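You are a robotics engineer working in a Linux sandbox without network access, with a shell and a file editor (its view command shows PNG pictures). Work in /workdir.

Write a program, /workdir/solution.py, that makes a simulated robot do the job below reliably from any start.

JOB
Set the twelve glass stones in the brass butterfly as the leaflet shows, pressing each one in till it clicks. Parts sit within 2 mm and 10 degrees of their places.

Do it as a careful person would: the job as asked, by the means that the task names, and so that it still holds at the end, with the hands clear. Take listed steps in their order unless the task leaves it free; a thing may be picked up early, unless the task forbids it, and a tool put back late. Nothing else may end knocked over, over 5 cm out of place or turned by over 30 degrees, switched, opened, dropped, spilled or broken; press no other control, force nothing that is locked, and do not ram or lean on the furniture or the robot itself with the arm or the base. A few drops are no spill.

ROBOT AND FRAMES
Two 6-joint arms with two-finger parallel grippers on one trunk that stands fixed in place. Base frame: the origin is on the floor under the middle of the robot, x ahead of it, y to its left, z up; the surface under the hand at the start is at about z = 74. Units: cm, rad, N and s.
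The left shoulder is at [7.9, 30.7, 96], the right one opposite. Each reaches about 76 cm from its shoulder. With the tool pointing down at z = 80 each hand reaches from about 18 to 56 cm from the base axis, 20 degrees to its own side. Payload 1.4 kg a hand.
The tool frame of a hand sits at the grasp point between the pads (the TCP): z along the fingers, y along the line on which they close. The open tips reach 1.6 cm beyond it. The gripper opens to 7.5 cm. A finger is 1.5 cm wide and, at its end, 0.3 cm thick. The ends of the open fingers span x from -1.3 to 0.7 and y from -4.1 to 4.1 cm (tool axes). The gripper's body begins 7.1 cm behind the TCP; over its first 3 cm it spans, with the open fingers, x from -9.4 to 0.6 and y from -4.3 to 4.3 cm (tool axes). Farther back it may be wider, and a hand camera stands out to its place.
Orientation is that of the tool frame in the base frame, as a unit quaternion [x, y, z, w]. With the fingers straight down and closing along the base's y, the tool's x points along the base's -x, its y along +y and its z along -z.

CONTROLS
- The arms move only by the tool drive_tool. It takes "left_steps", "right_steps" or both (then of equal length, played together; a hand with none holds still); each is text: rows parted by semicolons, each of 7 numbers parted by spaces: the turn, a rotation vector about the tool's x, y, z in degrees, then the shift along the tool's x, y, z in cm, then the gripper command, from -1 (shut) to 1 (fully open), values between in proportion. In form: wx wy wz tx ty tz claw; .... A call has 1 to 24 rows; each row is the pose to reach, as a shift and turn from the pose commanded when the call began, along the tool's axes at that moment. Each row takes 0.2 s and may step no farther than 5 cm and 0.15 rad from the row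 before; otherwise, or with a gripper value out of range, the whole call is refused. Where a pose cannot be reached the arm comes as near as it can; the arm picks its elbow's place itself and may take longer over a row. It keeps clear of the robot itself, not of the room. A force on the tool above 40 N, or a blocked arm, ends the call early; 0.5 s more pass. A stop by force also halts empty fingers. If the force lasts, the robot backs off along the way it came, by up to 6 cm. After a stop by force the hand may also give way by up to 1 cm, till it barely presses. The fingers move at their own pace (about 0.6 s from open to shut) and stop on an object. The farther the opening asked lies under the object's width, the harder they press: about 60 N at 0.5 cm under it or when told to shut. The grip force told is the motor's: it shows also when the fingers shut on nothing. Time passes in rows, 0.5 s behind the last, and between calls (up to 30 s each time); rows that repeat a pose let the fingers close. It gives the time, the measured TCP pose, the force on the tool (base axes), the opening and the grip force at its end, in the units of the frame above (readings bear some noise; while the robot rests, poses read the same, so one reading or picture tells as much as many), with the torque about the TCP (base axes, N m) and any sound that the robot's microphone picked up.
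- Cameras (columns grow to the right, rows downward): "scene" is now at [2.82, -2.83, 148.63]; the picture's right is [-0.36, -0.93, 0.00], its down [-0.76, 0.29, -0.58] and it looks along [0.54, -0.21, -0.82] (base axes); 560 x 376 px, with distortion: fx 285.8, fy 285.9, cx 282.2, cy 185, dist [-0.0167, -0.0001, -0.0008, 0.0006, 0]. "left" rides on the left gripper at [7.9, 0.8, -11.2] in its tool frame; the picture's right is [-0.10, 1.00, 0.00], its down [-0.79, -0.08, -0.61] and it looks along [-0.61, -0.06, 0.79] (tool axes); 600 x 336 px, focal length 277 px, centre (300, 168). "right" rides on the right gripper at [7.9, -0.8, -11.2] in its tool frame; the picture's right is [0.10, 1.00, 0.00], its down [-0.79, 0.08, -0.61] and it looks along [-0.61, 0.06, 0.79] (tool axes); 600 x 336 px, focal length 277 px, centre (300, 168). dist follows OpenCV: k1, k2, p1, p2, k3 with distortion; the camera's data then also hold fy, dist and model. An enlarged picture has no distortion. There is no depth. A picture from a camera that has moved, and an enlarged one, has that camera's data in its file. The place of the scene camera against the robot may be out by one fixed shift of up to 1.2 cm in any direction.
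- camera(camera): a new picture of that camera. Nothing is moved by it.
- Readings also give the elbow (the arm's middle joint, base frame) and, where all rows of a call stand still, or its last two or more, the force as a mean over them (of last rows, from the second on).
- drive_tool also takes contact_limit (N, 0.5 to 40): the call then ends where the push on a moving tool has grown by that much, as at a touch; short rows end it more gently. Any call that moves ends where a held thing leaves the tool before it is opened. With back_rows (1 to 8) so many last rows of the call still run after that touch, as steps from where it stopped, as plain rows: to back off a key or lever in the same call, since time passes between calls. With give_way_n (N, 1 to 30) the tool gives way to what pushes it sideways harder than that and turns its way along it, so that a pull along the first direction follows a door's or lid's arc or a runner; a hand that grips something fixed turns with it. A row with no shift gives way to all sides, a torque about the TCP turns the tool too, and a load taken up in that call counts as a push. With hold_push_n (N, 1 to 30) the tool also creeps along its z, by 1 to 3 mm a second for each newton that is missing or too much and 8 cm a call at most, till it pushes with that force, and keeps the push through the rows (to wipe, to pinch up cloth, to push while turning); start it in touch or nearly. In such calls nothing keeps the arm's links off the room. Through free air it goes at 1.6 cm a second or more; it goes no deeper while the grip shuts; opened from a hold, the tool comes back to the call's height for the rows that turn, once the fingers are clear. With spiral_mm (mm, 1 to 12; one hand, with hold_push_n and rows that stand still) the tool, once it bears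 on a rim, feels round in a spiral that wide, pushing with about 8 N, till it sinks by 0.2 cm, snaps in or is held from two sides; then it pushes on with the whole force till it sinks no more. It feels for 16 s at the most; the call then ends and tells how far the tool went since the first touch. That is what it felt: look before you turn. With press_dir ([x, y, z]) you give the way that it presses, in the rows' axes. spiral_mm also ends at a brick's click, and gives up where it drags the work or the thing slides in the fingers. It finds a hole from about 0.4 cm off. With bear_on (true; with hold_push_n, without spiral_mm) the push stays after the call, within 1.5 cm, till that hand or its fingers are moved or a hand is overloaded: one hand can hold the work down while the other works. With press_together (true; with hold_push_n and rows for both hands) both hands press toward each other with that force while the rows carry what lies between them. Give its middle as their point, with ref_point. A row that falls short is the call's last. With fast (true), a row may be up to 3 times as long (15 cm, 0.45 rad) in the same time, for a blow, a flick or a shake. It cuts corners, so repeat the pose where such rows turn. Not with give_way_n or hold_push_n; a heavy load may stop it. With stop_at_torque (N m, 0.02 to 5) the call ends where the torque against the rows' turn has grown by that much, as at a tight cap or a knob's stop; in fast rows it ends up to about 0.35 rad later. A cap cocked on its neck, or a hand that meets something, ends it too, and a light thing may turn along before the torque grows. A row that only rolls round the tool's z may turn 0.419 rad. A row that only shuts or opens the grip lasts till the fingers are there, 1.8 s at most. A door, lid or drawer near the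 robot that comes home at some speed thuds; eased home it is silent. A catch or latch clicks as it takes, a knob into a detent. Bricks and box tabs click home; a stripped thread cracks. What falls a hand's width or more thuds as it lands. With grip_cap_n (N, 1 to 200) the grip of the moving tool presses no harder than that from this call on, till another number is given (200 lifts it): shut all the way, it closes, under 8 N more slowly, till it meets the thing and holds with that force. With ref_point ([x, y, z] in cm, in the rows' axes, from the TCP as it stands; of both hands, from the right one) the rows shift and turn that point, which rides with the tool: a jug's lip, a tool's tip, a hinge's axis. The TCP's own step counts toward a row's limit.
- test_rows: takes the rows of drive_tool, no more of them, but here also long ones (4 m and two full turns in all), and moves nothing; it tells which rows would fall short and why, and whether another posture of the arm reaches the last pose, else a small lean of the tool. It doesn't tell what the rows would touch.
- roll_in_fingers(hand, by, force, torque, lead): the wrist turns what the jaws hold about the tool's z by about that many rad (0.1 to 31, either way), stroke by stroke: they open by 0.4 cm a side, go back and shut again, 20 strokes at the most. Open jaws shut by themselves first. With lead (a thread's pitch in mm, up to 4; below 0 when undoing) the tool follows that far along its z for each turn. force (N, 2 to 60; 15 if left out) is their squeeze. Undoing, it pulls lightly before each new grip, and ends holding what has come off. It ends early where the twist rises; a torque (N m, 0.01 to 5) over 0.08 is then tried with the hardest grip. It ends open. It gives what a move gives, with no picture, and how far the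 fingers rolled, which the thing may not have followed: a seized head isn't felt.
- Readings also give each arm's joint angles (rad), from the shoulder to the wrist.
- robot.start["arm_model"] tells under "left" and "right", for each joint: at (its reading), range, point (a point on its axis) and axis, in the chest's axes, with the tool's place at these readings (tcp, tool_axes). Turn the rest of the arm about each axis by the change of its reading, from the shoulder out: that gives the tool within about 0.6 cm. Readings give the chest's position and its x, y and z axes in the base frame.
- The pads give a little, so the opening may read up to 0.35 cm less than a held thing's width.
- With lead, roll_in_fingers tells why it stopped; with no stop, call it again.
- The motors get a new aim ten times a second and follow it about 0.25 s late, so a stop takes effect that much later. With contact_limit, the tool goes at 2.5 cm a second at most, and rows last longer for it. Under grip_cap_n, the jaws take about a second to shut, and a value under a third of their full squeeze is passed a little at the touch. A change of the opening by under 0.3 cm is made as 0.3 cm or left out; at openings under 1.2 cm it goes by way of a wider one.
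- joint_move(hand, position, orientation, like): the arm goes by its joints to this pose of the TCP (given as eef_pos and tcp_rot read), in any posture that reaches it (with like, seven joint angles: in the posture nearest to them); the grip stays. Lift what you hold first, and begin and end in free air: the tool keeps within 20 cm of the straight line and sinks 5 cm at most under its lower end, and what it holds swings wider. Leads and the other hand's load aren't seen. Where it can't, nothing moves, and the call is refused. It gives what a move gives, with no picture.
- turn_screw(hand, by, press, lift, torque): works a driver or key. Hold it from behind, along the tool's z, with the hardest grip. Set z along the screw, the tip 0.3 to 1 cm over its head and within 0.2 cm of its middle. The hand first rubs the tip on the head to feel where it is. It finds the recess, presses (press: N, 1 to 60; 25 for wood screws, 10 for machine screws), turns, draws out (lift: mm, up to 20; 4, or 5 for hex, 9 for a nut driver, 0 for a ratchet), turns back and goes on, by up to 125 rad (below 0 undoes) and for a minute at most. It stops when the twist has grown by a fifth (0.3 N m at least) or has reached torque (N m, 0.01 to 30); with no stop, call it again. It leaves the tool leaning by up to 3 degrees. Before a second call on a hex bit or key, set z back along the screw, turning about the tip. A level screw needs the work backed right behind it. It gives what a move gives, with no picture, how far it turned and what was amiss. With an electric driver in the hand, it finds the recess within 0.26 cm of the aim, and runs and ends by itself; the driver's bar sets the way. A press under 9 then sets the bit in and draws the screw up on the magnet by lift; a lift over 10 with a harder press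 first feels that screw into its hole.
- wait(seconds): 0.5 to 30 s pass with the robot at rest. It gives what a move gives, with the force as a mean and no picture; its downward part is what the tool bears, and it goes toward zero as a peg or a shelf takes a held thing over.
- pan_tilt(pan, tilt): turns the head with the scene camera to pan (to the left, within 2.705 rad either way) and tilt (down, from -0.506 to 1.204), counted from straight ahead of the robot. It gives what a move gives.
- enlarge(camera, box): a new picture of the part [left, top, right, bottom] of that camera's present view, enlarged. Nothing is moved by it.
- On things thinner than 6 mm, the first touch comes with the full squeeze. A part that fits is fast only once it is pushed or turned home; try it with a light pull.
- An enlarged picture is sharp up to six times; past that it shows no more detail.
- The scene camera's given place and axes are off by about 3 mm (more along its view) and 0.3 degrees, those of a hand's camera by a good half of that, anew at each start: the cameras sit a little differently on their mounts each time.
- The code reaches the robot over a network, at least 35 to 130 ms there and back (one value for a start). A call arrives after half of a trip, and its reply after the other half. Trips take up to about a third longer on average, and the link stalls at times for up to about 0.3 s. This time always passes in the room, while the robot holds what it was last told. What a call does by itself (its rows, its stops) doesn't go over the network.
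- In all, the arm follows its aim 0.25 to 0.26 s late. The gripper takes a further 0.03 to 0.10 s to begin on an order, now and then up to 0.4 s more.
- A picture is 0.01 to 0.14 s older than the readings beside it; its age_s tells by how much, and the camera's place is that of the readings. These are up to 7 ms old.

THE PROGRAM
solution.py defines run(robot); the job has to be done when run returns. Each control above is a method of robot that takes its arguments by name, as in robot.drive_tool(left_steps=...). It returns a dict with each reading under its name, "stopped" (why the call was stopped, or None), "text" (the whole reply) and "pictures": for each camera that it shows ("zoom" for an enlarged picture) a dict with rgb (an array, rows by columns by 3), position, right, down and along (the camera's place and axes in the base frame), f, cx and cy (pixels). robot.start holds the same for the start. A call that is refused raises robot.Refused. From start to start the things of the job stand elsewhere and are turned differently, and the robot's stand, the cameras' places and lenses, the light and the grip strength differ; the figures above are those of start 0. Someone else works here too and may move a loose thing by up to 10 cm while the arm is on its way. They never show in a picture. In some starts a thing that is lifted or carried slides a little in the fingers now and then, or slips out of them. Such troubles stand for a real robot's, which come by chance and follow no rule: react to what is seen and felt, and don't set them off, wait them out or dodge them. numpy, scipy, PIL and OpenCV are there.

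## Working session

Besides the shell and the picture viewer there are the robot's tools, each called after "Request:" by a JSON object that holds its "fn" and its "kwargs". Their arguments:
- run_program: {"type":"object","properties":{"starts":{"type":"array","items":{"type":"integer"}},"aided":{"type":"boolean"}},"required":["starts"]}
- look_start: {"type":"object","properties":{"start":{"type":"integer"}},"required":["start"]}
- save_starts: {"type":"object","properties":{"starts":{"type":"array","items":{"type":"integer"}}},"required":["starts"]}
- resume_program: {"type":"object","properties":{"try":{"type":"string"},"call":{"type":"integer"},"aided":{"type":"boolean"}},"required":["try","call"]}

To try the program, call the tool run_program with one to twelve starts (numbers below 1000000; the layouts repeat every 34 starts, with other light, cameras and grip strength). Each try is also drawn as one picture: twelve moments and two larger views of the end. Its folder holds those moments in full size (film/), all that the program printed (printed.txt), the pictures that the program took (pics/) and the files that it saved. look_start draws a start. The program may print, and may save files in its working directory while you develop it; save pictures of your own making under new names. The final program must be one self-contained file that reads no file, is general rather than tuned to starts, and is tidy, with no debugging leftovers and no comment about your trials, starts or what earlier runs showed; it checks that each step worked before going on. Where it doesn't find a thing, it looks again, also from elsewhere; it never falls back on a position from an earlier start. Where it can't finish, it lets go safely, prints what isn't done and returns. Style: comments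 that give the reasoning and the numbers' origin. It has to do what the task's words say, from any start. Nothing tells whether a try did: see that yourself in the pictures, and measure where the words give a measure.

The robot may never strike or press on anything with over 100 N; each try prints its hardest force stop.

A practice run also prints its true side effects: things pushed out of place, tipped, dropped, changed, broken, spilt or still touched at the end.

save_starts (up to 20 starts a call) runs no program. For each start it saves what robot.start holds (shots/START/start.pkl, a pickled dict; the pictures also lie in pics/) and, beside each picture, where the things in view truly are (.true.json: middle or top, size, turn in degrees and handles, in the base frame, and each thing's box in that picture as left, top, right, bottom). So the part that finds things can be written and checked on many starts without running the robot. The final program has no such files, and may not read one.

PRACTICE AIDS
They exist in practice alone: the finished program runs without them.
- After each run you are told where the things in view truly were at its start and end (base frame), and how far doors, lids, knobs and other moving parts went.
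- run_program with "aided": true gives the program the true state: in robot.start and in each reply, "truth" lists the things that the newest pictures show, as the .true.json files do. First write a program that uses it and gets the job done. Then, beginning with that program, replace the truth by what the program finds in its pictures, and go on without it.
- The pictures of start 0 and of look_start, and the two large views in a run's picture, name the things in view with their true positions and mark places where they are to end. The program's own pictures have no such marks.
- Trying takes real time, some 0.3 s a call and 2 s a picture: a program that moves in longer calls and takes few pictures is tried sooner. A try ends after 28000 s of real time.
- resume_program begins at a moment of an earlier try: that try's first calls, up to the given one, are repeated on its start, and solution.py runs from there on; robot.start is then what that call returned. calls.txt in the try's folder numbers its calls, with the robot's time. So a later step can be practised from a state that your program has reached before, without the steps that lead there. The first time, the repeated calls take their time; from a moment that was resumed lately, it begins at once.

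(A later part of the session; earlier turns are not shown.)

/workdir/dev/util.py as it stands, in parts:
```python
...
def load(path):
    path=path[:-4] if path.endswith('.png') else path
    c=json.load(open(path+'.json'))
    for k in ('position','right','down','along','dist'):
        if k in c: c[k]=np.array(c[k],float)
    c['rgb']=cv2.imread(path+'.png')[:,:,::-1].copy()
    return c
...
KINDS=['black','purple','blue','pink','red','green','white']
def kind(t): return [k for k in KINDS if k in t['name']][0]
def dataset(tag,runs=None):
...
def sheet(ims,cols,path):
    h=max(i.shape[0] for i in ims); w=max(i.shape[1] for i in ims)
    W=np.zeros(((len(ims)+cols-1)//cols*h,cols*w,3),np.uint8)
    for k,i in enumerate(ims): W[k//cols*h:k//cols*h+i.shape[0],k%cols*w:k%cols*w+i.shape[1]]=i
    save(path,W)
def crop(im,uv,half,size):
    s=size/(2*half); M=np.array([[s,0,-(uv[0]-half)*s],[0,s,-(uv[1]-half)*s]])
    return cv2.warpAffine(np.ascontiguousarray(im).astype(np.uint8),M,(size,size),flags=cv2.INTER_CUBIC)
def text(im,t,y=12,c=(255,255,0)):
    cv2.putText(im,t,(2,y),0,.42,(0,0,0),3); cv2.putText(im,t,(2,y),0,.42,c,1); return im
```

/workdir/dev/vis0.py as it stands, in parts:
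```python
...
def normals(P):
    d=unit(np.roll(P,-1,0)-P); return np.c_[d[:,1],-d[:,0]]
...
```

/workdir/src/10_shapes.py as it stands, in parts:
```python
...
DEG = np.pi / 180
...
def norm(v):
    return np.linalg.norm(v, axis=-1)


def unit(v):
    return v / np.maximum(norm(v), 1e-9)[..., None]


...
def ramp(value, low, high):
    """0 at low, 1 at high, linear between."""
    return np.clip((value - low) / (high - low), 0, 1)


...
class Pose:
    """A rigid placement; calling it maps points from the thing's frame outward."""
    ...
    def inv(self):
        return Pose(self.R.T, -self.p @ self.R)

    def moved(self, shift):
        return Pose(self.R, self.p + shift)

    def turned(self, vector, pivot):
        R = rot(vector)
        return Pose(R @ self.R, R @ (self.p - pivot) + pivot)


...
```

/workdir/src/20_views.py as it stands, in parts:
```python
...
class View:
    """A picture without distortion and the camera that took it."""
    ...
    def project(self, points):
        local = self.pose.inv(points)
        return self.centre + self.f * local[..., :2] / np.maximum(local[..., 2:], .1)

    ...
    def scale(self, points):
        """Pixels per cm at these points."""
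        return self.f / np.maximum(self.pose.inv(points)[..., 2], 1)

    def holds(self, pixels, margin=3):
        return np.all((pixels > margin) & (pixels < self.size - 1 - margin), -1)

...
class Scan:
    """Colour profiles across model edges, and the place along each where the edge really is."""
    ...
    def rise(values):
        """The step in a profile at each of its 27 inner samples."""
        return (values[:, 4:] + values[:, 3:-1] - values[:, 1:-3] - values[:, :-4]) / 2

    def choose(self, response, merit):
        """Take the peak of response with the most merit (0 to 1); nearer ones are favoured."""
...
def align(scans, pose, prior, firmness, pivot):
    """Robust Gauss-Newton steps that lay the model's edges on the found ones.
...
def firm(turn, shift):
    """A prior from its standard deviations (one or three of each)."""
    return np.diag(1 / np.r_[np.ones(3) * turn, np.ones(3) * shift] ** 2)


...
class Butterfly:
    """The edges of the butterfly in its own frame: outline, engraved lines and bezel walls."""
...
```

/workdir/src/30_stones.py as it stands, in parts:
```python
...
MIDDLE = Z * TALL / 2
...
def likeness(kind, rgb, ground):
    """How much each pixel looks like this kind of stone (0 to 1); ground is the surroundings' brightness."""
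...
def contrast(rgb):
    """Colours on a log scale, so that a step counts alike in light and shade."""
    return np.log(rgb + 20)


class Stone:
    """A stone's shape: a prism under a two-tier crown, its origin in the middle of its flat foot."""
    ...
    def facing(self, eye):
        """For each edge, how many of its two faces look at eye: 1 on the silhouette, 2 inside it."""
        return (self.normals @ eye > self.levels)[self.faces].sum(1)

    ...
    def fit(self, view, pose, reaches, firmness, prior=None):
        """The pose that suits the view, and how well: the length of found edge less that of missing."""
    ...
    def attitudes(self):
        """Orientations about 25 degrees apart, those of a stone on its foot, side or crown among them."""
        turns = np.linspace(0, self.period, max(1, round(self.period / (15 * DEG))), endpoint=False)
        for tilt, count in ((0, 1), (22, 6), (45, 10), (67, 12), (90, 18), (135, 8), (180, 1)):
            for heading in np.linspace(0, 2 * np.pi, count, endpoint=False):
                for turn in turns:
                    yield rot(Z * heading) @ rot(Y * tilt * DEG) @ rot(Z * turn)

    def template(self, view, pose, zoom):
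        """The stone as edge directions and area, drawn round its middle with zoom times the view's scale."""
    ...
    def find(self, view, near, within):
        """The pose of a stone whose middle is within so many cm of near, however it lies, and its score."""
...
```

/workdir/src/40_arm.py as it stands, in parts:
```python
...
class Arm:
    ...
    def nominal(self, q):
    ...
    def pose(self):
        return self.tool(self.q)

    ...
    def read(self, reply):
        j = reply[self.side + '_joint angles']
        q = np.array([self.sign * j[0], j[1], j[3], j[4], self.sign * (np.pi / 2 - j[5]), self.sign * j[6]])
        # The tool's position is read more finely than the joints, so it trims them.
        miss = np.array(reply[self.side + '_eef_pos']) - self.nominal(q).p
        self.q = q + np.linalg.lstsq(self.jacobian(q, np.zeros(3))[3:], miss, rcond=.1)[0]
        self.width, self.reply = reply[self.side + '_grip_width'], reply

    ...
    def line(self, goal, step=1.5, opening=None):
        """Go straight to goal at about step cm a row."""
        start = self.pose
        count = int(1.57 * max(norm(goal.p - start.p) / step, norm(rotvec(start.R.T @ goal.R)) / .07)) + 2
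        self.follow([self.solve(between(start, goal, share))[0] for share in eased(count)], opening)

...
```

```bash
cd /workdir && cat dev/x1.py dev/util.py dev/S.py dev/t4.py dev/t5.py dev/t6.py dev/reach.py; ls runs; cat mk.sh
```

```text
def sym_near(st,R,to):
    return min((R@rot(Z*st.period*k) for k in range(round(2*np.pi/st.period))),key=lambda Q:norm(rotvec(Q@to.T)))
def grip_pose(h,lean,height=.4):
    R=hand_turn(h,lean); d=.6-.55*lean/(45*DEG)
    return Pose(R,-d*rot(Z*h)@X+Z*height-R@TIP)
def headings(st):
    n=side_normals(st.plan); a=np.arctan2(n[:,1],n[:,0])-np.pi/2; w=2*dot(n,st.plan)
    if st.kind=='purple': return [(np.pi/2,1.6),(-np.pi/2,1.6)]
    if st.kind=='black': return [(x,y) for x,y in zip(a,w) if y<2]
    return list(zip(a,w))
def see_held(B,arm,st,held,view):
    T,sc,_=st.fit(view,arm.pose@held,(.3,.2,.12,.08,.06,.06),firm(.05,.3))
    return arm.pose.inv@T,sc
def rel(seat,T): 
    d=seat.inv@T; return '%s rot %s'%(d.p.round(2),(rotvec(d.R)/DEG).round(1))
def measure(B,arm,st,held,seat_local,tag):
    v=arm.look((arm.pose@held)(MIDDLE),4.); F,sup=B.see_butterfly([v]); held2,sc=see_held(B,arm,st,held,v)
    print('  %-6s'%tag,rel(F@seat_local,arm.pose@held2),'| held',rel(held,held2),'%.2f'%sc,int(sup),'fly',(F.p-B.fly.p).round(2),'F',arm.reply[arm.side+'_force'],'#',B.robot.n)
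    return F,held2
def pick(B,arm,t,seat_local,lean):
    st=B.stones[kind_of(t)]; P=np.array(t['centre'])+B.tshift
    b=np.arctan2(P[1]-arm.base[1],P[0]-arm.base[0])
    R=hand_turn(b,lean); goal=Pose(R,P-R@TIP+Z*3.5-R[:,2]+R[:,0])
    if arm.solve(goal)[1]<.1: return None
    arm.travel(goal,B.table+9,5.)
    T,sc,_=st.find(arm.look(P,3.2),P,1.5); print(st.kind,'found',T.p,(rotvec(T.R)/DEG).round(0),round(sc,2),'pred',P-MIDDLE)
    if T.R[2,2]<.98: return None
    T=Pose(rot(Z*np.arctan2(T.R[1,0],T.R[0,0])),T.p)
    h,w=max(headings(st),key=lambda hw:np.cos(hw[0]+rotvec(T.R)[2]-b)); G=grip_pose(h,lean)
    if arm.solve(T@G)[1]<.1: return None
    arm.line((T@G).moved(Z*1.6),opening=w+1.2); arm.settle((T@G).moved(Z*1.6),within=(.3,.15,.3),tries=2)
    T2,sc,_=st.fit(arm.look(T(MIDDLE),2.5),T,(.4,.3,.2,.12,.08,.06),firm([.01,.01,.1],.5)); print('  again',T2.p-T.p,round(sc,2)); T=T2
    arm.line(T@G,.4); n=B.robot.n; ok=arm.settle(T@G); print('  settled',ok,B.robot.n-n,arm.pose(TIP)-(T@G)(TIP))
    held=arm.pose.inv@T; arm.grip(0); print('  width',arm.width,w)
    arm.line(arm.pose.moved(Z*2.5))
    held2,sc=see_held(B,arm,st,held,arm.look((arm.pose@held)(MIDDLE),2.5)); print('  held',rel(held,held2),round(sc,2),'middle',held2(MIDDLE))
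    return held2
def run(robot):
    robot=Log(robot); B=Bench(robot)
    try: go(B,robot)
    finally: robot.save()
def go(B,robot):
    for a in B.arms: B.park(a)
    print(B.find_butterfly(),B.fly.p,rotvec(B.fly.R)/DEG); B.look(); T=robot.truth
    B.tshift=B.fly.p-Z*(PLATE-.35)-near(T,'butterfly',[0,0])['centre']; print(B.tshift)
    arm=B.arms[0]; B.calibrate(arm); rng=np.random.default_rng(0); used=set(); count=0
    for t in [t for t in T if 'stone' in t['name'] and t['tilt']<3 and norm(np.array(t['centre'])-B.fly.p)>13 and t['centre'][1]<8]:
        st=B.stones[kind_of(t)]; lean=20*DEG
        if st.kind in used or count>=4: continue
        seat=min((s for k,s in BEZELS if k==st.kind),key=lambda s:norm(B.fly(s)-arm.base))
        if any(norm((np.array(o['centre'])+B.tshift-B.fly(seat))[:2])<3.5 for o in T if 'stone' in o['name']): continue
        held=pick(B,arm,t,seat,lean)
        if held is None: continue
        used.add(st.kind); count+=1
        S=max((Pose(rot(Z*st.period*k),seat) for k in range(round(2*np.pi/st.period))),key=lambda S:(lambda q,m:min(m,.3)-.1*abs(q[5]))(*arm.solve(B.fly@S@held.inv)))
        print('  margin',arm.solve(B.fly@S@held.inv))
        arm.travel((B.fly@S).moved(Z*1.5)@held.inv,B.table+8)
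        F,held=measure(B,arm,st,held,S,'hover')
        for trial,off in enumerate([[.12,0,0],[0,-.12,0],[0,0,0],[0,0,0]]):
            goal=F@S.moved(off); up=goal.moved(Z*(RIM+.2))@held.inv
            arm.line(up,.4); n=robot.n; ok=arm.settle(up,held.p,(.06,.03,.1),8); print('  settle',ok,robot.n-n,rel(F@S,arm.pose@held))
            a0=arm.aim; a1=arm.pushing(goal@held.inv,-3*Z,held.p); arm.drive([a0+(a1-a0)*s for s in np.linspace(0,1,11)[1:]])
            print('  read  ',rel(F@S,arm.pose@held))
            F,held=measure(B,arm,st,held,S,'down'); z=((F@S).inv@arm.pose@held).p[2]
            if trial>=2 and z<.2: break
            arm.line((F@S).moved(Z*.9)@held.inv,.4)
        else: continue_=True
        if z<.2:
            for force in (8,14,20,26):
                a0=arm.aim; a1=arm.pushing(F@S@held.inv,-force*Z,held.p); arm.drive([a0+(a1-a0)*s for s in np.linspace(0,1,4)[1:]])
                e=extra(arm.reply); F,held=measure(B,arm,st,held,S,'p%d'%force)
                if e: break
            a0=arm.aim; arm.drive([a0+(arm.q-a0)*s for s in np.linspace(0,1,5)[1:]])
        else: arm.line((F@S).moved(Z*RIM)@held.inv,.3)
        arm.grip(arm.width+1); T0=arm.pose@held; arm.line(arm.pose.moved(Z*2.5),.6); measure(B,arm,st,arm.pose.inv@T0,S,'left')
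import numpy as np, cv2, json, pickle, glob
from scipy.spatial.transform import Rotation as Rot
np.set_printoptions(precision=3,suppress=True,linewidth=170)
def load(path):
    path=path[:-4] if path.endswith('.png') else path
    c=json.load(open(path+'.json'))
    for k in ('position','right','down','along','dist'):
        if k in c: c[k]=np.array(c[k],float)
    c['rgb']=cv2.imread(path+'.png')[:,:,::-1].copy()
    return c
def proj(c,P):
    d=np.asarray(P)-c['position']; z=d@c['along']
    return np.stack([c['cx']+c['f']*(d@c['right'])/z,c['cy']+c['f']*(d@c['down'])/z],-1)
def save(p,im): cv2.imwrite(p,np.ascontiguousarray(im[:,:,::-1]))
KINDS=['black','purple','blue','pink','red','green','white']
def kind(t): return [k for k in KINDS if k in t['name']][0]
def dataset(tag,runs=None):
    out=[]
    for d in runs or sorted(glob.glob('runs/008_start*')):
        idx,T=pickle.load(open(d+'/idx.pkl','rb')); L=pickle.load(open(d+'/log.pkl','rb'))
        files=sorted(f for f in glob.glob(d+'/pics/*.png') if '/000_' not in f)
        calls=[i+1 for i,l in enumerate(L) if l[3]]
        m=dict(zip(calls,files))
        out+=[(m[n],t) for k,n,t in idx if k==tag]
    return out
def sheet(ims,cols,path):
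    h=max(i.shape[0] for i in ims); w=max(i.shape[1] for i in ims)
    W=np.zeros(((len(ims)+cols-1)//cols*h,cols*w,3),np.uint8)
    for k,i in enumerate(ims): W[k//cols*h:k//cols*h+i.shape[0],k%cols*w:k%cols*w+i.shape[1]]=i
    save(path,W)
def crop(im,uv,half,size):
    s=size/(2*half); M=np.array([[s,0,-(uv[0]-half)*s],[0,s,-(uv[1]-half)*s]])
    return cv2.warpAffine(np.ascontiguousarray(im).astype(np.uint8),M,(size,size),flags=cv2.INTER_CUBIC)
def text(im,t,y=12,c=(255,255,0)):
    cv2.putText(im,t,(2,y),0,.42,(0,0,0),3); cv2.putText(im,t,(2,y),0,.42,c,1); return im
import glob as _g
for _f in sorted(_g.glob('/workdir/src/*.py')): exec(compile(open(_f).read(),_f,'exec'))
import sys,time; sys.path.insert(0,'dev')
from util import *
from S import *
fly=Butterfly()
fs=sorted(f for f in glob.glob('runs/006_start11/pics/*.png') if '/000_' not in f)[3:]
groups=[]
for f in fs:
    if 'zoom' in f: groups[-1].append(f)
    else: groups.append([f])
T0=Pose(rot(Z*-93*DEG),[56.2,-18.3,74.42]); ims=[]; res=[]; stat={0:[],1:[],2:[]}; t0=time.time()
for g in groups:
    V=[View(load(f)) for f in g]
    T1,tot,sc=fly.fit(V[:1],T0,[1.5,1,.7,.5,.3,.2,.12],firm(.1,1))
    T,tot,sc=fly.fit(V,T1,[.2,.12,.08],firm(.1,1))
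    res.append((g,T.R,T.p))
    tip=T.inv(V[0].pose([0,0,18]))
    if len(res)%4==0: print(g[0][-13:],int(tot),(rotvec(T0.R@T.R.T)/DEG).round(1),(T0.p-T.p).round(2),'full-zoom',(T1(tip)-T(tip)).round(3))
    for s in sc[1:]:
        for k in range(3): stat[k]+=list((s.misses(T)/s.scale)[(s.sort==k)&(s.weight>.2)])
    s=sc[min(1,len(sc)-1)]; im=s.view.rgb.astype(np.uint8).copy()
    for u,ww in zip(s.view.project(T(s.points)),s.agreement(T)): cv2.circle(im,tuple((u*16).astype(int)),16,(0,0,255) if ww>.15 else (255,0,0),-1,cv2.LINE_AA,4)
    ims.append(im)
print(time.time()-t0)
for k in stat: print(k,len(stat[k]),np.percentile(stat[k],[10,25,50,75,90]))
pickle.dump(res,open('dev/poses6.pkl','wb')); sheet(ims[:4],2,'v/a.png')
import sys,time; sys.path.insert(0,'dev')
from util import *
from S import *
import lib0
res=pickle.load(open('dev/poses6.pkl','rb')); L=pickle.load(open('runs/006_start11/log.pkl','rb'))
reads=[]
for n,k,r,p in L:
    if n=='drive_tool': last=r
    if n=='camera' and k['camera']!='scene': reads.append((k['camera'],last)); keys=list(r)
print(keys)
T0=Pose(rot(Z*-93*DEG),[56.2,-18.3,74.42])
for side in ('right','left'):
  D=[]
  for (s,r),(g,R,p) in zip(reads,res):
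    if s!=side: continue
    tool=Pose(Rotation.from_quat(r[s+'_tcp_rot']).as_matrix(),r[s+'_eef_pos']); q=lib0.ik(s,tool.R,tool.p)
    D.append((q,Pose(R,p).inv@tool))
  def grav(q):
    _,q2,q3,q4,q5,q6=q
    t4=np.sin(q2+q3+q4); t3=np.sin(q2+q3-.24); return np.array([0,np.sin(q2)+.8*t3+.2*t4,t3+.25*t4,t4,np.sin(q5),0])
  def f(x,use):
    x=x*use; out=[]
    F=T0.turned(Z*x[0],T0.p).moved(x[1:4]*[1,1,1]); M=Pose(rot(x[10:13]),x[13:16])
    for q,B in D:
        P=Pose(*lib0.fk(side,q+x[4:10]+x[16:22]*grav(q)+x[22:28]*(q-D[0][0])))@M; Q=F@B
        out.append(np.r_[rotvec(P.R@Q.R.T)/DEG/2,P.p-Q.p])
    return np.array(out)
  sig=np.r_[.02,.1,.1,.05,[.05]*6,[.005]*3,[.2]*3,[.03]*6,[.01]*6]
  for name,n in (('off',10),('off+mount',16),('+grav',22),('+gain',28)):
    use=np.arange(28)<n
    s=least_squares(lambda x:np.r_[f(x,use).ravel(),.1*x/sig],np.zeros(28)); e=f(s.x,use)
    print(side,name,'rms',(e.std(0)*[2,2,2,1,1,1]).round(2),'off',(s.x[4:10]/DEG).round(1),'mount',(s.x[10:13]/DEG).round(1),s.x[13:16].round(2),(s.x[16:n]/DEG).round(1))
import sys,time; sys.path.insert(0,'dev')
from util import *
from S import *
tag=sys.argv[1]
D=dataset(tag); ST={k:Stone(k) for k in KINDS}; ims=[]; out=[]; t0=time.time()
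def draw(v,st,T,size=150,half=2.1):
    c=v.project(T(MIDDLE)); h=half*v.scale(T(MIDDLE)); im=crop(v.rgb,c,h,size); seen=st.facing(T.inv(v.pose.p))
    for a,b in ((v.project(T(st.ends[seen>0]))-c+h)*size/2/h*16).astype(np.int32): cv2.line(im,a,b,(255,255,0),1,cv2.LINE_AA,4)
    return im
bad=[]
for f,t in D:
    v=View(load(f)); st=ST[kind(t)]; T,sc,scan=st.find(v,np.array(t['centre']),2.5 if tag=='hand' else 1.8)
    tilt=np.arccos(T.R[2,2])/DEG; out.append((f,t,T.R,T.p,sc))
    if abs(tilt-t['tilt'])>10:
        bad+=[text(crop(v.rgb,v.project(T(MIDDLE)),2.1*v.scale(T(MIDDLE)),150),f[14:16]+' '+f[-12:-9]+' %d'%t['tilt']),text(draw(v,st,T),'%d %.2f'%(tilt,sc))]
print(time.time()-t0,len(D),len(bad)//2)
for k in KINDS: print(k,np.sort([o[4] for o in out if kind(o[1])==k]).round(2))
pickle.dump(out,open('dev/fit_%s.pkl'%tag,'wb')); sheet(bad[:64],8,'v/a.png')
import sys; sys.path.insert(0,'dev')
from lib0 import *
import json
def things(s):
    T={}
    for c in ['scene','left','right']:
        for t in json.load(open(f'shots/{s}/pics/000_{c}.true.json'))['things']: T[(t['name'],tuple(t['centre']))]=t
    return list(T.values())
def minlean(P,heads):
    best=99,None
    for side in ('left','right'):
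        for h in heads:
            for l in range(0,60,2):
                R=tool_rot(h,np.radians(l)); q=ik(side,R,P-R@[0,0,1.3])
                if q is not None and q[2]>.24+.45 and abs(q[5])<1.9:
                    if l<best[0]: best=l,side
                    break
    return best[0]
if __name__=='__main__':
  for s in range(34):
    T=things(s); b=near(T,'butterfly',[0,0]); y=np.radians(b['yaw']); out=[]
    for n,S in SOCK.items():
        for i in range(len(S)):
            k={'pink':4,'green':6,'black':4,'purple':4}.get(n,24)
            heads=[h for h in (y+2*np.pi*np.arange(k)/k) if np.cos(h)>.5]
            out.append(minlean(sock(T,n,i)+[0,0,.7],heads))
    on=[t['name'].split()[-2] for t in T if 'stone' in t['name'] and np.all(np.abs(Rz(-y)@(np.array(t['centre'])-b['centre']))[:2]<[13,10])]
    far=max(minlean(np.array(t['centre']),np.radians([-30,-15,0,15,30])) for t in T if 'stone' in t['name'])
    print(s,b['centre'][:2],out,'stone',far,on)
003_start0
004_start28
005_start28
006_start11
007_start11
007_start8
008_start10
008_start15
008_start17
008_start27
008_start29
008_start3
008_start30
008_start5
008_start6
008_start9
009_start18
009_start9
010_start17
010_start5
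010_start9
cd /workdir; cat src/*.py dev/x0.py dev/$1.py > solution.py; python3 -c "import ast;ast.parse(open('solution.py').read())"
```

View /workdir/start0/pics/000_scene.png

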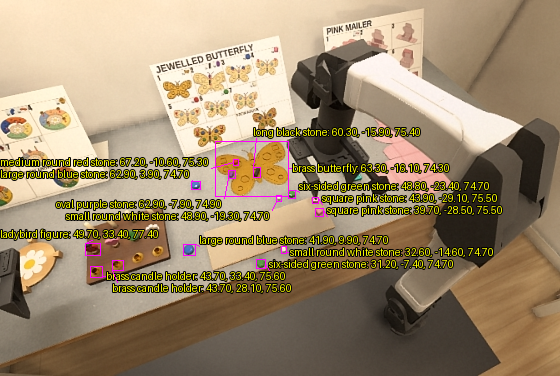

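```bash
cd /workdir && cat dev/x2.py; cat dev/t11.py; ls runs/010_start17 runs/010_start17/pics | head -60; tail -20 runs/010_start17/printed.txt | cut -c1-250
```

```text
def run(robot):
    robot=Log(robot); B=Bench(robot)
    try: go(B,robot)
    finally: robot.save()
def go(B,robot):
    for a in B.arms: B.park(a)
    B.find_butterfly(); B.look(); T=robot.truth
    arm=B.arms[0]; B.calibrate(arm); rng=np.random.default_rng(0); data=[]
    ts=B.fly.p-Z*(PLATE-.35)-near(T,'butterfly',[0,0])['centre']
    S=[t for t in T if 'stone' in t['name'] and t['tilt']<2 and norm(np.array(t['centre'])-B.fly.p)<24]
    k=0
    for i in range(5000):
        t=S[k%len(S)]; P=np.array(t['centre'])+ts; d=B.fly.p-P
        h=rng.uniform(-1.8,1.8); R=hand_turn(h,rng.uniform(-5,42)*DEG)
        goal=Pose(R,P-R@TIP+Z*2.5-R[:,2]*rng.uniform(0,3)+R[:,0]*.5); q,m=arm.solve(goal)
        cam=goal@arm.camera; arm.lens.pose=cam
        vis=arm.lens.holds(arm.lens.project(B.fly(lifted(B.shape.outline,0))))&(cam.inv(B.fly(lifted(B.shape.outline,0)))[:,2]>5)
        if m<.1 or vis.mean()<.6 or norm(cam.p[:2])<24 or q[0]>.95 or cam.p[2]<B.table+5:
            if i%300==299: k+=1
            continue
        arm.travel(goal,B.table+8,7.5); k+=1
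        v=arm.look(); n=robot.n; F,sup=B.see_butterfly([v],rough=True); arm.look(P,2.6)
        data.append((n,arm.q,(arm.pose.inv@F).R,(arm.pose.inv@F).p,sup,t))
        if len(data)>=26: break
    pickle.dump((data,B.fly.R,B.fly.p,ts,arm.mount.R,arm.mount.p,arm.offsets,arm.shift),open('data.pkl','wb'))
    arm.travel(Pose(hand_turn(0,.2),[36,-25,86]),86)
    def test(poses):
        s=arm.nominal(arm.aim).inv
        r=robot.test_rows(right_steps=';'.join(' '.join('%.3f'%v for v in (*rotvec((s@p).R)/DEG,*(s@p).p,1)) for p in poses)); return r
    r=test([Pose(hand_turn(.4,.35),[x,-20,77]) for x in (34,30,27,24,21)]); print({k:v for k,v in r.items() if k!='truth'})
    r=test([Pose(hand_turn(.4,.35),[34,-20,77])]); print(r['text'])
    r=robot.joint_move(hand='right',position=list(map(float,arm.nominal(arm.q).p)),orientation=list(map(float,Rotation.from_matrix(arm.nominal(arm.q).R).as_quat()))); print(extra(r),r['right_eef_pos'],arm.nominal(arm.q).p,r['time_s'],arm.reply['time_s'])
exec(open('dev/t9.py').read().split("np.set_print")[0])
AL=Arm(rb,'left')
def things(s): return json.load(open(f'shots/{s}/pics/000_scene.true.json'))['things']
def heads(k):
    n=side_normals(PLANS[k]); a=np.arctan2(n[:,1],n[:,0])-np.pi/2
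    return np.arange(4)*np.pi/2 if k=='purple' else a
def need(F,k,seat,q3min):
    P=F(seat); best=(99,)
    for arm in (A,AL):
        b=np.arctan2(*(P-arm.base)[1::-1])
        for h in heads(k)+rotvec(F.R)[2]:
            if np.cos(h-b)<.3: continue
            for lean in range(10,min(best[0],70),2):
                R=hand_turn(h,lean*DEG); q,m=arm.solve(Pose(R,P+Z*.4-R@TIP-(.6-.55*lean/45)*rot(Z*h)@X))
                if m>0 and q[2]>q3min: best=(lean,arm.side[0]); break
    return best
for s in range(34):
    b=[t for t in things(s) if 'butterfly' in t['name']][0]; F=Pose(rot(Z*b['yaw']*DEG),np.array(b['centre'])+[0,0,.1])
    if F.p[0]<52: continue
    o='%2d %s %4d '%(s,b['centre'][:2],b['yaw'])
    for pull,q3 in ((0,.55),(0,.8),(4.5,.8)):
        d=unit((F.p-(A.base if F.p[1]<0 else AL.base)*[1,.5,1])*[1,1,0]); n=sorted(need(F.moved(-pull*d),k,seat,q3) for k,seat in BEZELS)
        o+=' | '+' '.join('%d%s'%x if len(x)>1 else '--' for x in n[-4:])
    print(o)
runs/010_start17:
calls.txt
data.pkl
film
film.png
log.pkl
pics
printed.txt
solution.py

runs/010_start17/pics:
000_left.json
000_left.png
000_right.json
000_right.png
000_scene.json
000_scene.png
008_scene.json
008_scene.png
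009_zoom.json
009_zoom.png
010_zoom.json
010_zoom.png
011_zoom.json
011_zoom.png
014_zoom.json
014_zoom.png
016_zoom.json
016_zoom.png
019_zoom.json
019_zoom.png
021_zoom.json
021_zoom.png
024_zoom.json
024_zoom.png
027_zoom.json
027_zoom.png
028_zoom.json
028_zoom.png
033_zoom.json
033_zoom.png
034_zoom.json
034_zoom.png
039_zoom.json
039_zoom.png
040_zoom.json
040_zoom.png
044_zoom.json
044_zoom.png
045_zoom.json
045_zoom.png
051_zoom.json
051_zoom.png
052_zoom.json
052_zoom.png
057_zoom.json
057_zoom.png
058_zoom.json
058_zoom.png
064_zoom.json
right 1086 0.95 [ 0.2  1.1  0.2  4.3 -1.2 -2. ] [ 1.59  0.69 -0.29] [0.1  0.09 0.24] 0.2
right 977 0.93 [ 0.1  1.   0.2  4.4 -1.1 -2.2] [ 1.61  0.85 -0.34] [0.11 0.08 0.23] 0.5
right 891 0.9 [-0.1  0.3  0.4  5.1 -1.  -2.5] [ 1.7   1.09 -0.88] [0.11 0.09 0.21] 1.7
right 773 0.86 [ 0.1  0.2  0.4  5.1 -1.1 -2.3] [ 1.78  1.02 -0.89] [0.09 0.09 0.22] 1.4
right 1019 0.85 [ 0.   0.4  0.2  5.1 -1.  -2.4] [ 1.65  1.01 -0.87] [0.09 0.09 0.23] 3.5
{'stopped': None, 'text': "right hand would fall short: row 3, 4, 5 (row 3: the arm would meet the robot's body; short by 2.0 cm and 0.0 rad; no clear posture reaches the last pose from here; it does with the tool turned by [-0.105, 0.244, 0.0] rad a
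every row is in reach
[] [36.64, -25.12, 87.36] [ 36.71 -25.22  87.47] 213.8 212.9
```

```bash
cd /workdir && cat > dev/t12.py <<'EOF'
import sys,time,os; sys.path.insert(0,'dev')
from util import *
from S import *
fly=Butterfly(); D=[]
for run in ('010_start17','010_start5'):
    data,FR,Fp,ts,mR,mp,off,sh=pickle.load(open(f'runs/{run}/data.pkl','rb'))
    r=type('r',(),{})(); r.start=pickle.load(open('shots/%s/start.pkl'%run.split('start')[1],'rb')); A=Arm(r,'right'); A.offsets,A.shift,A.mount=off,sh,Pose(mR,mp)
    F=Pose(FR,Fp)
    for n,q,R,p,sup,t in data:
        if sup<250: continue
        c=load(f'runs/{run}/pics/{n+1:03d}_zoom.png'); v=View(c); w=View(load(f'runs/{run}/pics/{n:03d}_zoom.png'))
        tool=Pose(R,p).inv   # tool in the butterfly frame
        for x in (v,w): x.pose=tool@A.mount@A.nominal(q).inv@x.pose
        P=F.inv(np.array(t['centre'])+ts); D.append((v,w,kind(t),P,t,sup))
print(len(D))
ST={k:Stone(k) for k in KINDS}; out=[]
for v,w,k,P,t,sup in D:
    T,sc,_=ST[k].find(v,P,1.2); out.append(T)
    ray=unit(T(MIDDLE)-v.pose.p)
    print(k,int(sup),'z true',t['centre'][2],'foot',T.p.round(2),'tilt %.1f'%(np.arccos(T.R[2,2])/DEG),'toward %.1f'%(T.R[:,2]@unit(ray*[1,1,0])/DEG),'view %.0f'%(np.arccos(-ray[2])/DEG),'%.2f'%sc, 'px/cm %.0f'%v.scale(P))
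pickle.dump([((v.rgb.astype(np.uint8),v.pose.R,v.pose.p,v.f,v.centre),k,T.R,T.p,t,sup) for (v,w,k,P,t,sup),T in zip(D,out)],open('dev/cal.pkl','wb'))
EOF
python3 dev/t12.py
```

```text
Traceback (most recent call last):
  File "/workdir/dev/t12.py", line 11, in <module>
    c=load(f'runs/{run}/pics/{n+1:03d}_zoom.png'); v=View(c); w=View(load(f'runs/{run}/pics/{n:03d}_zoom.png'))
  File "/workdir/dev/util.py", line 6, in load
    c=json.load(open(path+'.json'))
                ~~~~^^^^^^^^^^^^^^
FileNotFoundError: [Errno 2] No such file or directory: 'runs/010_start17/pics/023_zoom.json'
```

```bash
cd /workdir && cat >> dev/util.py <<'EOF'
def picmap(d):
    L=pickle.load(open(d+'/log.pkl','rb')); files=sorted(f for f in glob.glob(d+'/pics/*.png') if '/000_' not in f)
    return dict(zip([i+1 for i,l in enumerate(L) if l[3]],files))
EOF
head -30 runs/010_start17/calls.txt | cut -c1-120
sed -i "s#c=load(f'runs/{run}/pics/{n+1:03d}_zoom.png'); v=View(c); w=View(load(f'runs/{run}/pics/{n:03d}_zoom.png'))#pm=picmap('runs/'+run); v=View(load(pm[n+1])); w=View(load(pm[n]))#" dev/t12.py; python3 dev/t12.py
```

```text
1 5.4 s drive_tool
2 6.2 s drive_tool
3 11.5 s drive_tool
4 12.4 s drive_tool
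5 13.7 s pan_tilt
6 13.8 s camera
7 13.8 s enlarge
8 13.9 s enlarge
9 14.0 s enlarge
10 19.5 s drive_tool
11 19.5 s enlarge
12 23.1 s drive_tool
13 23.2 s enlarge
14 27.2 s drive_tool
15 27.2 s enlarge
16 31.2 s drive_tool
17 31.3 s enlarge
18 34.9 s drive_tool
19 35.0 s enlarge
20 36.6 s drive_tool
21 37.9 s drive_tool
22 38.0 s enlarge
23 38.2 s enlarge
24 39.5 s drive_tool
25 44.5 s drive_tool
26 45.5 s drive_tool
27 45.5 s enlarge
28 45.8 s enlarge
29 51.2 s drive_tool
30 54.9 s drive_tool
52
black 799 z true 75.0 foot [ 7.81 -1.78 -0.13] tilt 0.4 toward 0.3 view 35 1.01 px/cm 63
blue 752 z true 74.7 foot [19.75  6.25 -0.4 ] tilt 0.2 toward -0.2 view 43 0.95 px/cm 68
pink 983 z true 75.0 foot [ 5.35 -8.13 -0.25] tilt 2.5 toward -2.0 view 52 0.63 px/cm 65
pink 730 z true 75.5 foot [  1.07 -15.55   0.44] tilt 0.6 toward -0.6 view 28 0.77 px/cm 65
green 682 z true 74.7 foot [ -3.16 -13.8   -0.36] tilt 1.4 toward 1.1 view 61 0.77 px/cm 66
green 886 z true 75.0 foot [-1.88  0.81 -0.1 ] tilt 0.7 toward -0.7 view 55 0.60 px/cm 60
white 623 z true 75.5 foot [ -1.01 -19.5    0.5 ] tilt 1.5 toward -1.4 view 49 0.93 px/cm 64
black 935 z true 75.0 foot [ 7.79 -1.62 -0.17] tilt 1.0 toward -0.5 view 49 0.81 px/cm 65
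blue 468 z true 74.7 foot [19.76  6.29 -0.37] tilt 0.5 toward -0.5 view 39 0.92 px/cm 64
pink 720 z true 75.0 foot [ 5.22 -8.58  0.05] tilt 1.3 toward -1.3 view 21 0.97 px/cm 64
pink 550 z true 75.5 foot [  1.03 -15.53   0.45] tilt 2.3 toward -0.9 view 22 0.85 px/cm 65
green 691 z true 74.7 foot [ -3.2  -13.86  -0.29] tilt 1.0 toward 1.0 view 56 0.76 px/cm 65
green 876 z true 75.0 foot [-2.08  0.75 -0.11] tilt 1.2 toward -1.1 view 43 0.73 px/cm 63
white 623 z true 75.5 foot [ -0.38 -19.64   1.03] tilt 72.9 toward 52.1 view 53 0.37 px/cm 64
black 767 z true 75.0 foot [ 7.88 -1.89 -0.27] tilt 16.3 toward 15.7 view 27 0.67 px/cm 65
blue 493 z true 74.7 foot [19.74  6.28 -0.36] tilt 0.2 toward 0.2 view 41 0.93 px/cm 64
pink 824 z true 75.0 foot [ 5.13 -8.59 -0.06] tilt 0.5 toward -0.4 view 44 0.76 px/cm 64
pink 674 z true 75.5 foot [  1.14 -15.33   0.47] tilt 10.3 toward -7.9 view 23 0.32 px/cm 65
green 740 z true 74.7 foot [ -3.12 -13.79  -0.37] tilt 1.4 toward -1.0 view 34 0.98 px/cm 66
green 816 z true 75.0 foot [-1.99  0.74 -0.08] tilt 1.0 toward 1.0 view 58 0.82 px/cm 64
white 600 z true 75.5 foot [ -1.01 -19.62   0.62] tilt 1.8 toward -1.8 view 26 1.36 px/cm 65
black 934 z true 75.0 foot [ 7.8  -1.78 -0.07] tilt 0.9 toward 0.3 view 42 0.84 px/cm 64
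blue 533 z true 74.7 foot [19.76  6.26 -0.36] tilt 0.4 toward 0.1 view 50 0.89 px/cm 65
pink 666 z true 75.0 foot [ 5.41 -8.4  -0.11] tilt 0.8 toward -0.1 view 61 0.62 px/cm 65
pink 638 z true 75.5 foot [  0.87 -15.18   0.28] tilt 1.3 toward -0.8 view 59 0.65 px/cm 64
green 662 z true 74.7 foot [ -3.22 -13.9   -0.2 ] tilt 0.1 toward -0.1 view 24 0.97 px/cm 64
purple 830 z true 75.1 foot [ 8.79  8.72 -0.15] tilt 0.9 toward 0.6 view 61 1.10 px/cm 65
black 515 z true 74.7 foot [18.01  7.48 -0.35] tilt 1.1 toward 0.1 view 41 0.59 px/cm 65
blue 709 z true 74.7 foot [12.72  1.08 -0.31] tilt 1.3 toward 1.3 view 60 0.91 px/cm 64
green 541 z true 74.7 foot [ -6.41 -17.69  -0.33] tilt 0.9 toward 0.9 view 51 0.74 px/cm 64
white 480 z true 74.7 foot [20.61 -4.13 -0.24] tilt 1.8 toward -1.8 view 28 1.32 px/cm 64
white 574 z true 74.7 foot [20.04  3.77  0.37] tilt 89.3 toward 52.8 view 42 -0.27 px/cm 65
purple 774 z true 75.1 foot [ 8.92  8.8  -0.09] tilt 1.5 toward 1.4 view 59 0.87 px/cm 65
black 692 z true 74.7 foot [17.87  7.55 -0.56] tilt 1.4 toward -1.4 view 42 1.00 px/cm 65
blue 788 z true 74.7 foot [12.65  1.1  -0.31] tilt 1.4 toward -1.4 view 32 1.10 px/cm 64
green 615 z true 74.7 foot [ -6.76 -17.54  -0.54] tilt 1.4 toward -1.4 view 52 0.74 px/cm 64
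white 524 z true 74.7 foot [20.71 -4.19  0.62] tilt 86.8 toward -57.2 view 56 0.69 px/cm 64
white 586 z true 74.7 foot [19.2   1.99  0.37] tilt 92.1 toward 50.7 view 52 -0.33 px/cm 64
purple 857 z true 75.1 foot [ 8.76  8.89 -0.16] tilt 1.3 toward 0.5 view 60 0.88 px/cm 64
black 638 z true 74.7 foot [17.95  7.35 -0.47] tilt 15.3 toward -14.5 view 45 0.60 px/cm 65
blue 772 z true 74.7 foot [12.62  1.14 -0.37] tilt 0.4 toward -0.4 view 53 0.85 px/cm 64
green 621 z true 74.7 foot [ -6.49 -17.68  -0.34] tilt 1.4 toward -1.2 view 43 0.96 px/cm 64
white 671 z true 74.7 foot [20.6  -4.09 -0.25] tilt 2.5 toward -2.5 view 41 1.26 px/cm 64
white 703 z true 74.7 foot [18.32  6.67 -0.02] tilt 65.2 toward -40.5 view 59 0.28 px/cm 64
purple 891 z true 75.1 foot [ 8.74  8.94 -0.21] tilt 0.6 toward -0.2 view 54 0.87 px/cm 65
black 523 z true 74.7 foot [18.15  7.23 -0.39] tilt 4.6 toward 1.3 view 59 0.41 px/cm 64
blue 854 z true 74.7 foot [12.7   1.14 -0.35] tilt 0.3 toward 0.0 view 55 0.91 px/cm 65
green 616 z true 74.7 foot [ -6.46 -17.7   -0.32] tilt 0.3 toward -0.3 view 41 0.95 px/cm 64
white 480 z true 74.7 foot [20.61 -4.12 -0.24] tilt 1.8 toward -1.8 view 28 1.20 px/cm 65
white 573 z true 74.7 foot [18.88  2.1   0.37] tilt 67.3 toward 51.5 view 46 -0.20 px/cm 64
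purple 812 z true 75.1 foot [ 8.83  8.78 -0.17] tilt 1.0 toward 0.4 view 55 0.83 px/cm 64
black 684 z true 74.7 foot [17.98  7.4  -0.38] tilt 0.9 toward 0.8 view 51 0.92 px/cm 64
```

```bash
cd /workdir && cat >> dev/util.py <<'EOF'
def draw(v,st,T,size=150,half=2.1,wire=True):
    M=np.array([0,0,.7]); c=v.project(T(M)); h=half*v.scale(T(M)); im=crop(v.rgb,c,h,size); seen=st.facing(T.inv(v.pose.p))
    if wire:
        for a,b in ((v.project(T(st.ends[seen>0]))-c+h)*size/2/h*16).astype(np.int32): cv2.line(im,a,b,(255,255,0),1,cv2.LINE_AA,4)
    return im
EOF
cat > dev/t13.py <<'EOF'
import sys,time,os; sys.path.insert(0,'dev')
from util import *
from S import *
ST={k:Stone(k) for k in KINDS}
def mk(a):
    v=View.__new__(View); v.rgb=a[0].astype(np.float32); v.pose=Pose(a[1],a[2]); v.f=a[3]; v.centre=a[4]; v.size=np.array(v.rgb.shape[1::-1]); return v
D=[(mk(a),k,Pose(R,p),t) for a,k,R,p,t,sup in pickle.load(open('dev/cal.pkl','rb'))]
if __name__=='__main__':
    ims=[]
    for i,(v,k,T,t) in enumerate(D):
        if T.R[2,2]<np.cos(4*DEG): ims+=[text(draw(v,ST[k],T,240,2.3,False),str(i)),draw(v,ST[k],T,240,2.3)]
    sheet(ims,6,'v/a.png')
EOF
python3 dev/t13.py
```

```text
(no output)
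```

View /workdir/v/a.png

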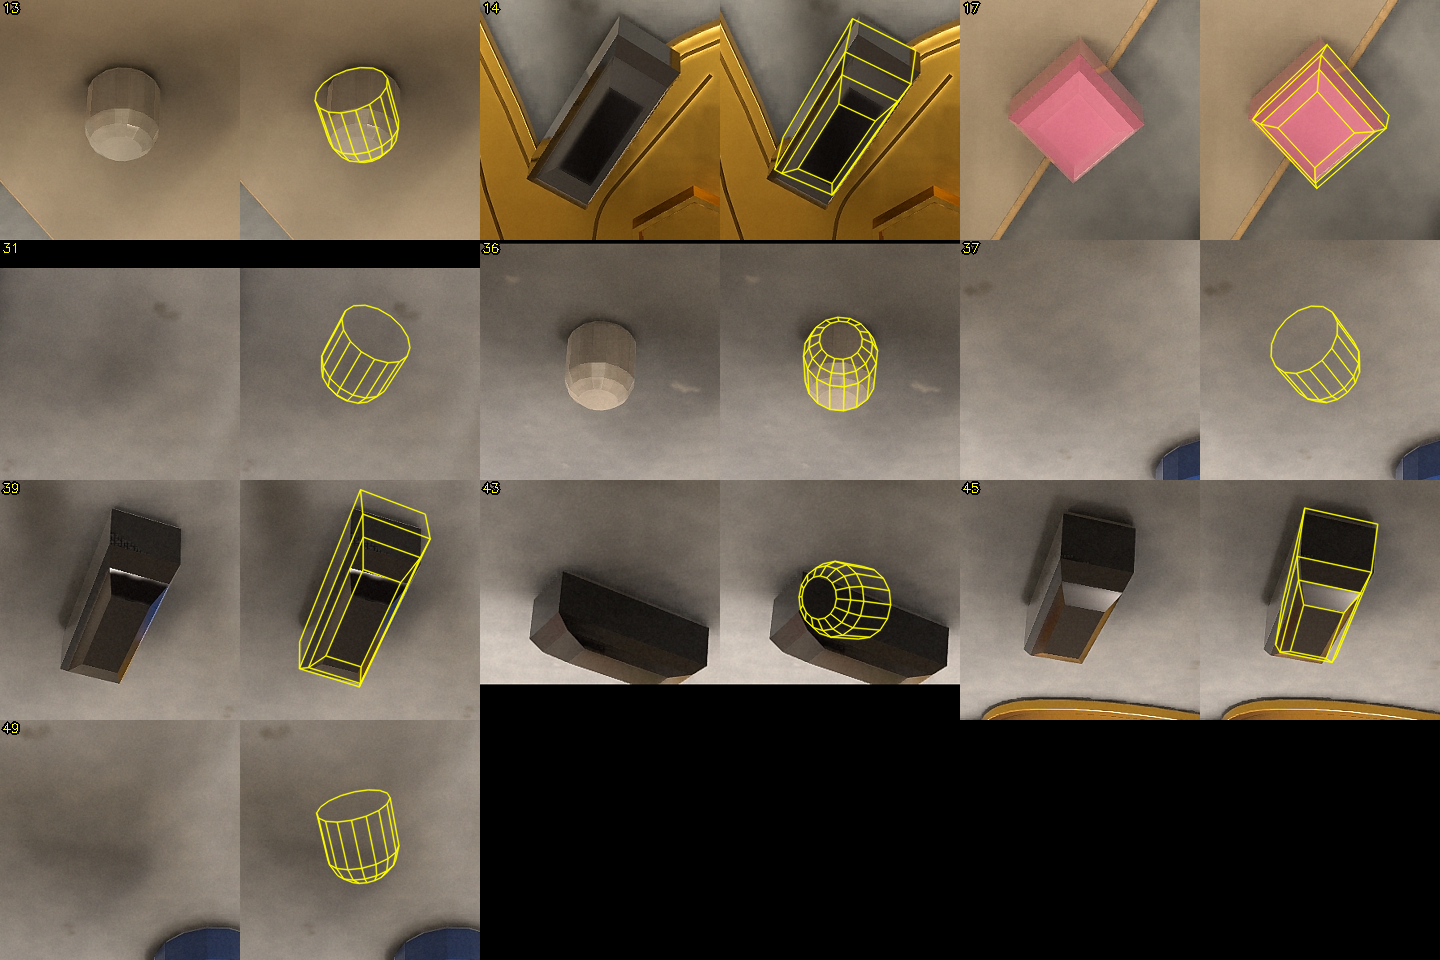

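```bash
cd /workdir && cat > dev/new_stone.py <<'EOF'
def _score(self, view, pose, ground):
    scan = self.scan(view, pose, .12, ground)
    merit = scan.merit
    near = np.maximum(np.maximum(merit[:, 1:-1], merit[:, 2:] * .8), merit[:, :-2] * .8)
    gain = near[:, 12] - np.mean(near[:, np.r_[4:9, 16:21]], 1)
    inside = view.holds(scan.pixels)
    return np.sum(gain * inside * np.where(scan.silhouette, 1, WI)) / np.sum(scan.silhouette)
WI=1.
def _scan(self, view, pose, reach, ground):
    seen = self.facing(pose.inv(view.pose.p))[self.edge]
    keep = seen == 1 if reach > .2 else seen > 0
    outward = self.normals[self.faces[self.edge[keep]]].sum(1)
    scan = Scan(view, pose, self.points[keep], self.tangents[keep], outward, reach)
    scan.silhouette = seen[keep] == 1
    step = norm(Scan.rise(contrast(scan.colours)))
    like = likeness(self.kind, scan.colours, ground)
    inside = np.maximum.accumulate(like[:, ::-1], 1)[:, ::-1]
    bounds = .5 + .5 * inside[:, :-4] - .4 * like[:, 4:] * (self.kind != 'white')
    scan.merit = ramp(step, .02, .2) ** .5 * np.where(scan.silhouette[:, None], bounds, .6)
    return scan.choose(step, scan.merit)
Stone.scan=_scan; Stone.score=_score
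def _fit(self, view, pose, reaches, firmness, prior=None):
    ground = np.percentile(view.rgb[::8, ::8].max(-1), 60)
    prior = prior or pose
    for reach in reaches:
        scan = self.scan(view, pose, reach, ground)
        pose = align([scan], pose, prior, firmness, MIDDLE)
    return pose, self.score(view, pose, ground), scan
Stone.fit=_fit
def _find(self, view, near, within, all=False):
    scale, pixel = view.scale(near), view.project(near)
    zoom = 12 / scale
    side = 2 * int((within + self.radius + .9) * 12) + 1
    warp = np.c_[np.eye(2) * zoom, side // 2 - pixel * zoom]
    patch = cv2.warpAffine(cv2.GaussianBlur(view.rgb, (0, 0), .35 / zoom), warp, (side, side), borderMode=cv2.BORDER_REPLICATE)
    evidence = self.evidence(patch, np.percentile(patch.max(-1), 60))
    groups = {}
    for R in self.attitudes():
        match = cv2.matchTemplate(evidence, self.template(view, Pose(R, near - R @ MIDDLE), zoom), cv2.TM_CCORR)
        _, best, _, place = cv2.minMaxLoc(match)
        ray = view.ray(pixel + (np.array(place) - len(match) // 2) / zoom)
        middle = view.pose.p + ray * (near[2] - view.pose.p[2]) / ray[2]
        groups.setdefault(round(R[2, 2], 2), []).append((best, Pose(R, middle - R @ MIDDLE)))
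    fits = []
    for up, guesses in groups.items():
        for _, pose in sorted(guesses, key=lambda guess: -guess[0])[:4]:
            if abs(up) == 1:
                for shift in (0, -.5, .5):
                    p = pose.moved(shift * unit(near - view.pose.p))
                    fits.append(self.fit(view, p, (.3, .21, .15, .1, .07), firm([.01, .01, .2], [1, 1, .5])))
            else:
                fits.append(self.fit(view, pose, (.21, .15, .1, .07), firm(.15, [1, 1, .5])))
    merit = lambda fit: -fit[1] - .03 * (fit[0].R[2, 2] > .995)
    fits.sort(key=merit)
    for pose, _, _ in fits[:4]:
        for turn in np.r_[np.eye(3), -np.eye(3)]:
            fits.append(self.fit(view, pose.turned(.12 * turn, pose(MIDDLE)), (.15, .1, .07, .07), firm(.15, [1, 1, .5])))
    fits.sort(key=merit)
    return fits if all else fits[0]
Stone.find=_find
EOF
cat > dev/t14.py <<'EOF'
import sys,time,os; sys.path.insert(0,'dev')
from util import *
from S import *
import S
if os.path.exists('dev/new_stone.py'): exec(open('dev/new_stone.py').read())
cv2.setNumThreads(1)
ST={k:Stone(k) for k in KINDS}
def mk(a):
    v=View.__new__(View); v.rgb=a[0].astype(np.float32); v.pose=Pose(a[1],a[2]); v.f=a[3]; v.centre=a[4]; v.size=np.array(v.rgb.shape[1::-1]); return v
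tag=sys.argv[1]
D=[(View(load(f)),kind(t),np.array(t['centre']),t,2.5 if tag=='hand' else 1.8) for f,t in dataset(tag)]
if tag=='hand': D+=[(mk(a),k,Pose(R,p)(MIDDLE)*[1,1,0]+Z*(t['centre'][2]-74.4),t,1.5) for i,(a,k,R,p,t,sup) in enumerate(pickle.load(open('dev/cal.pkl','rb'))) if i not in (31,37,43,49)]
def job(i):
    v,k,P,t,w=D[i]; F=ST[k].find(v,P,w,True); tl=[np.arccos(np.clip(f[0].R[2,2],-1,1))/DEG for f in F]
    good=max([f[1] for f,x in zip(F,tl) if abs(x-t['tilt'])<8]+[-1]); bad=max([f[1] for f,x in zip(F,tl) if abs(x-t['tilt'])>15]+[-1])
    return F[0][0].R,F[0][0].p,F[0][1],tl[0],good,bad
from multiprocessing import Pool
t0=time.time(); out=Pool(2).map(job,range(len(D))); print(time.time()-t0,len(D)); ims=[]
for i,((v,k,P,t,w),(R,p,sc,tl,good,bad)) in enumerate(zip(D,out)):
    T=Pose(R,p)
    if abs(tl-t['tilt'])>8: ims+=[text(draw(v,ST[k],T,wire=False),'%d %s %d'%(i,k,t['tilt'])),text(draw(v,ST[k],T),'%d %.2f g%.2f'%(tl,sc,good))]
print(len(ims)//2)
for k in KINDS: print(k,np.percentile([o[2] for o,d in zip(out,D) if d[1]==k],[0,10,50,90]).round(2),'margin',np.percentile([o[4]-o[5] for o,d in zip(out,D) if d[1]==k],[0,10,25,50]).round(2))
pickle.dump(out,open('dev/fit_%s.pkl'%tag,'wb')); sheet(ims[:64],8,'v/a.png')
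EOF
OMP_NUM_THREADS=1 python3 dev/t14.py hand
```

```text
61.531110763549805 153
12
black [0.29 0.52 0.78 0.97] margin [-0.07  0.09  0.22  0.28]
purple [0.23 0.37 0.9  1.13] margin [-0.22 -0.09  0.35  0.42]
blue [0.42 0.76 1.06 1.25] margin [-0.19  0.44  0.48  0.55]
pink [0.65 0.74 0.92 1.08] margin [0.08 0.14 0.22 0.34]
red [0.67 0.72 1.1  1.45] margin [-0.33 -0.06  0.25  0.5 ]
green [0.21 0.72 0.97 1.18] margin [-0.02  0.27  0.39  0.46]
white [0.62 0.72 1.19 1.37] margin [-0.35 -0.02  0.26  0.4 ]
```

View /workdir/v/a.png

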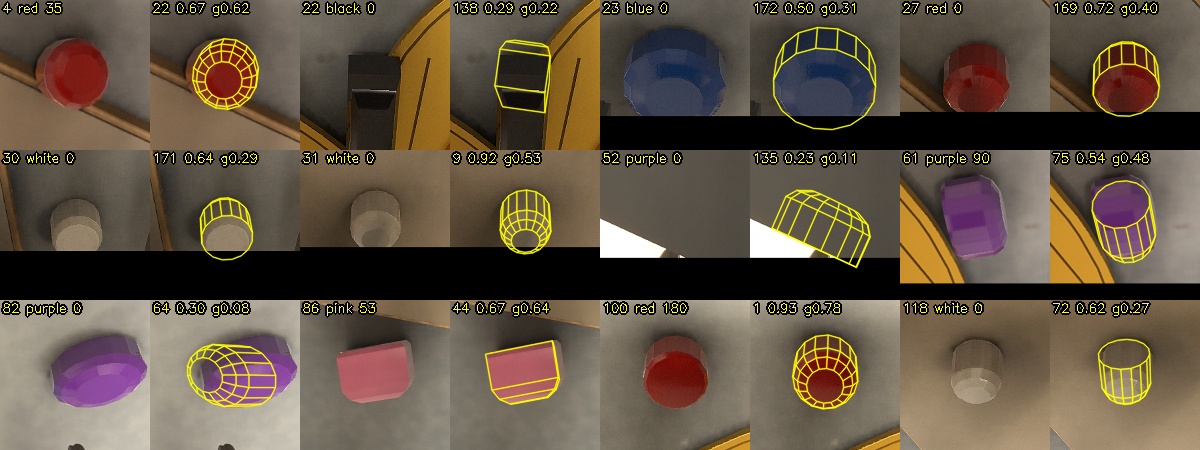

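```bash
cd /workdir && cat > dev/t15.py <<'EOF'
import sys; sys.argv=['','hand']+sys.argv[1:]
exec(open('dev/t14.py').read().split('def job')[0])
out=pickle.load(open('dev/fit_hand.pkl','rb')); ims=[]
for i in map(int,sys.argv[2:]):
    v,k,P,t,w=D[i]; T=Pose(*out[i][:2]); im=draw(v,ST[k],T,300,1.7,False)
    c=contrast(im.astype(np.float32)); c=cv2.GaussianBlur(c,(0,0),1.2); g=np.sqrt(sum((cv2.Sobel(c,-1,*a)/8)**2 for a in ((1,0),(0,1))).sum(-1))
    ims+=[im,np.dstack([np.clip(g*255/.04,0,255)]*3).astype(np.uint8)]; print(i,v.scale(P),v.rgb.shape)
sheet(ims,4,'v/a.png')
EOF
python3 dev/t15.py 100 118 4 61 86 27
```

```text
100 57.94036101458333 (336, 600, 3)
118 63.75103382625223 (336, 600, 3)
4 59.1091957398553 (336, 600, 3)
61 61.22630192781576 (336, 600, 3)
86 59.95066393730945 (336, 600, 3)
27 60.1571463649892 (336, 600, 3)
```

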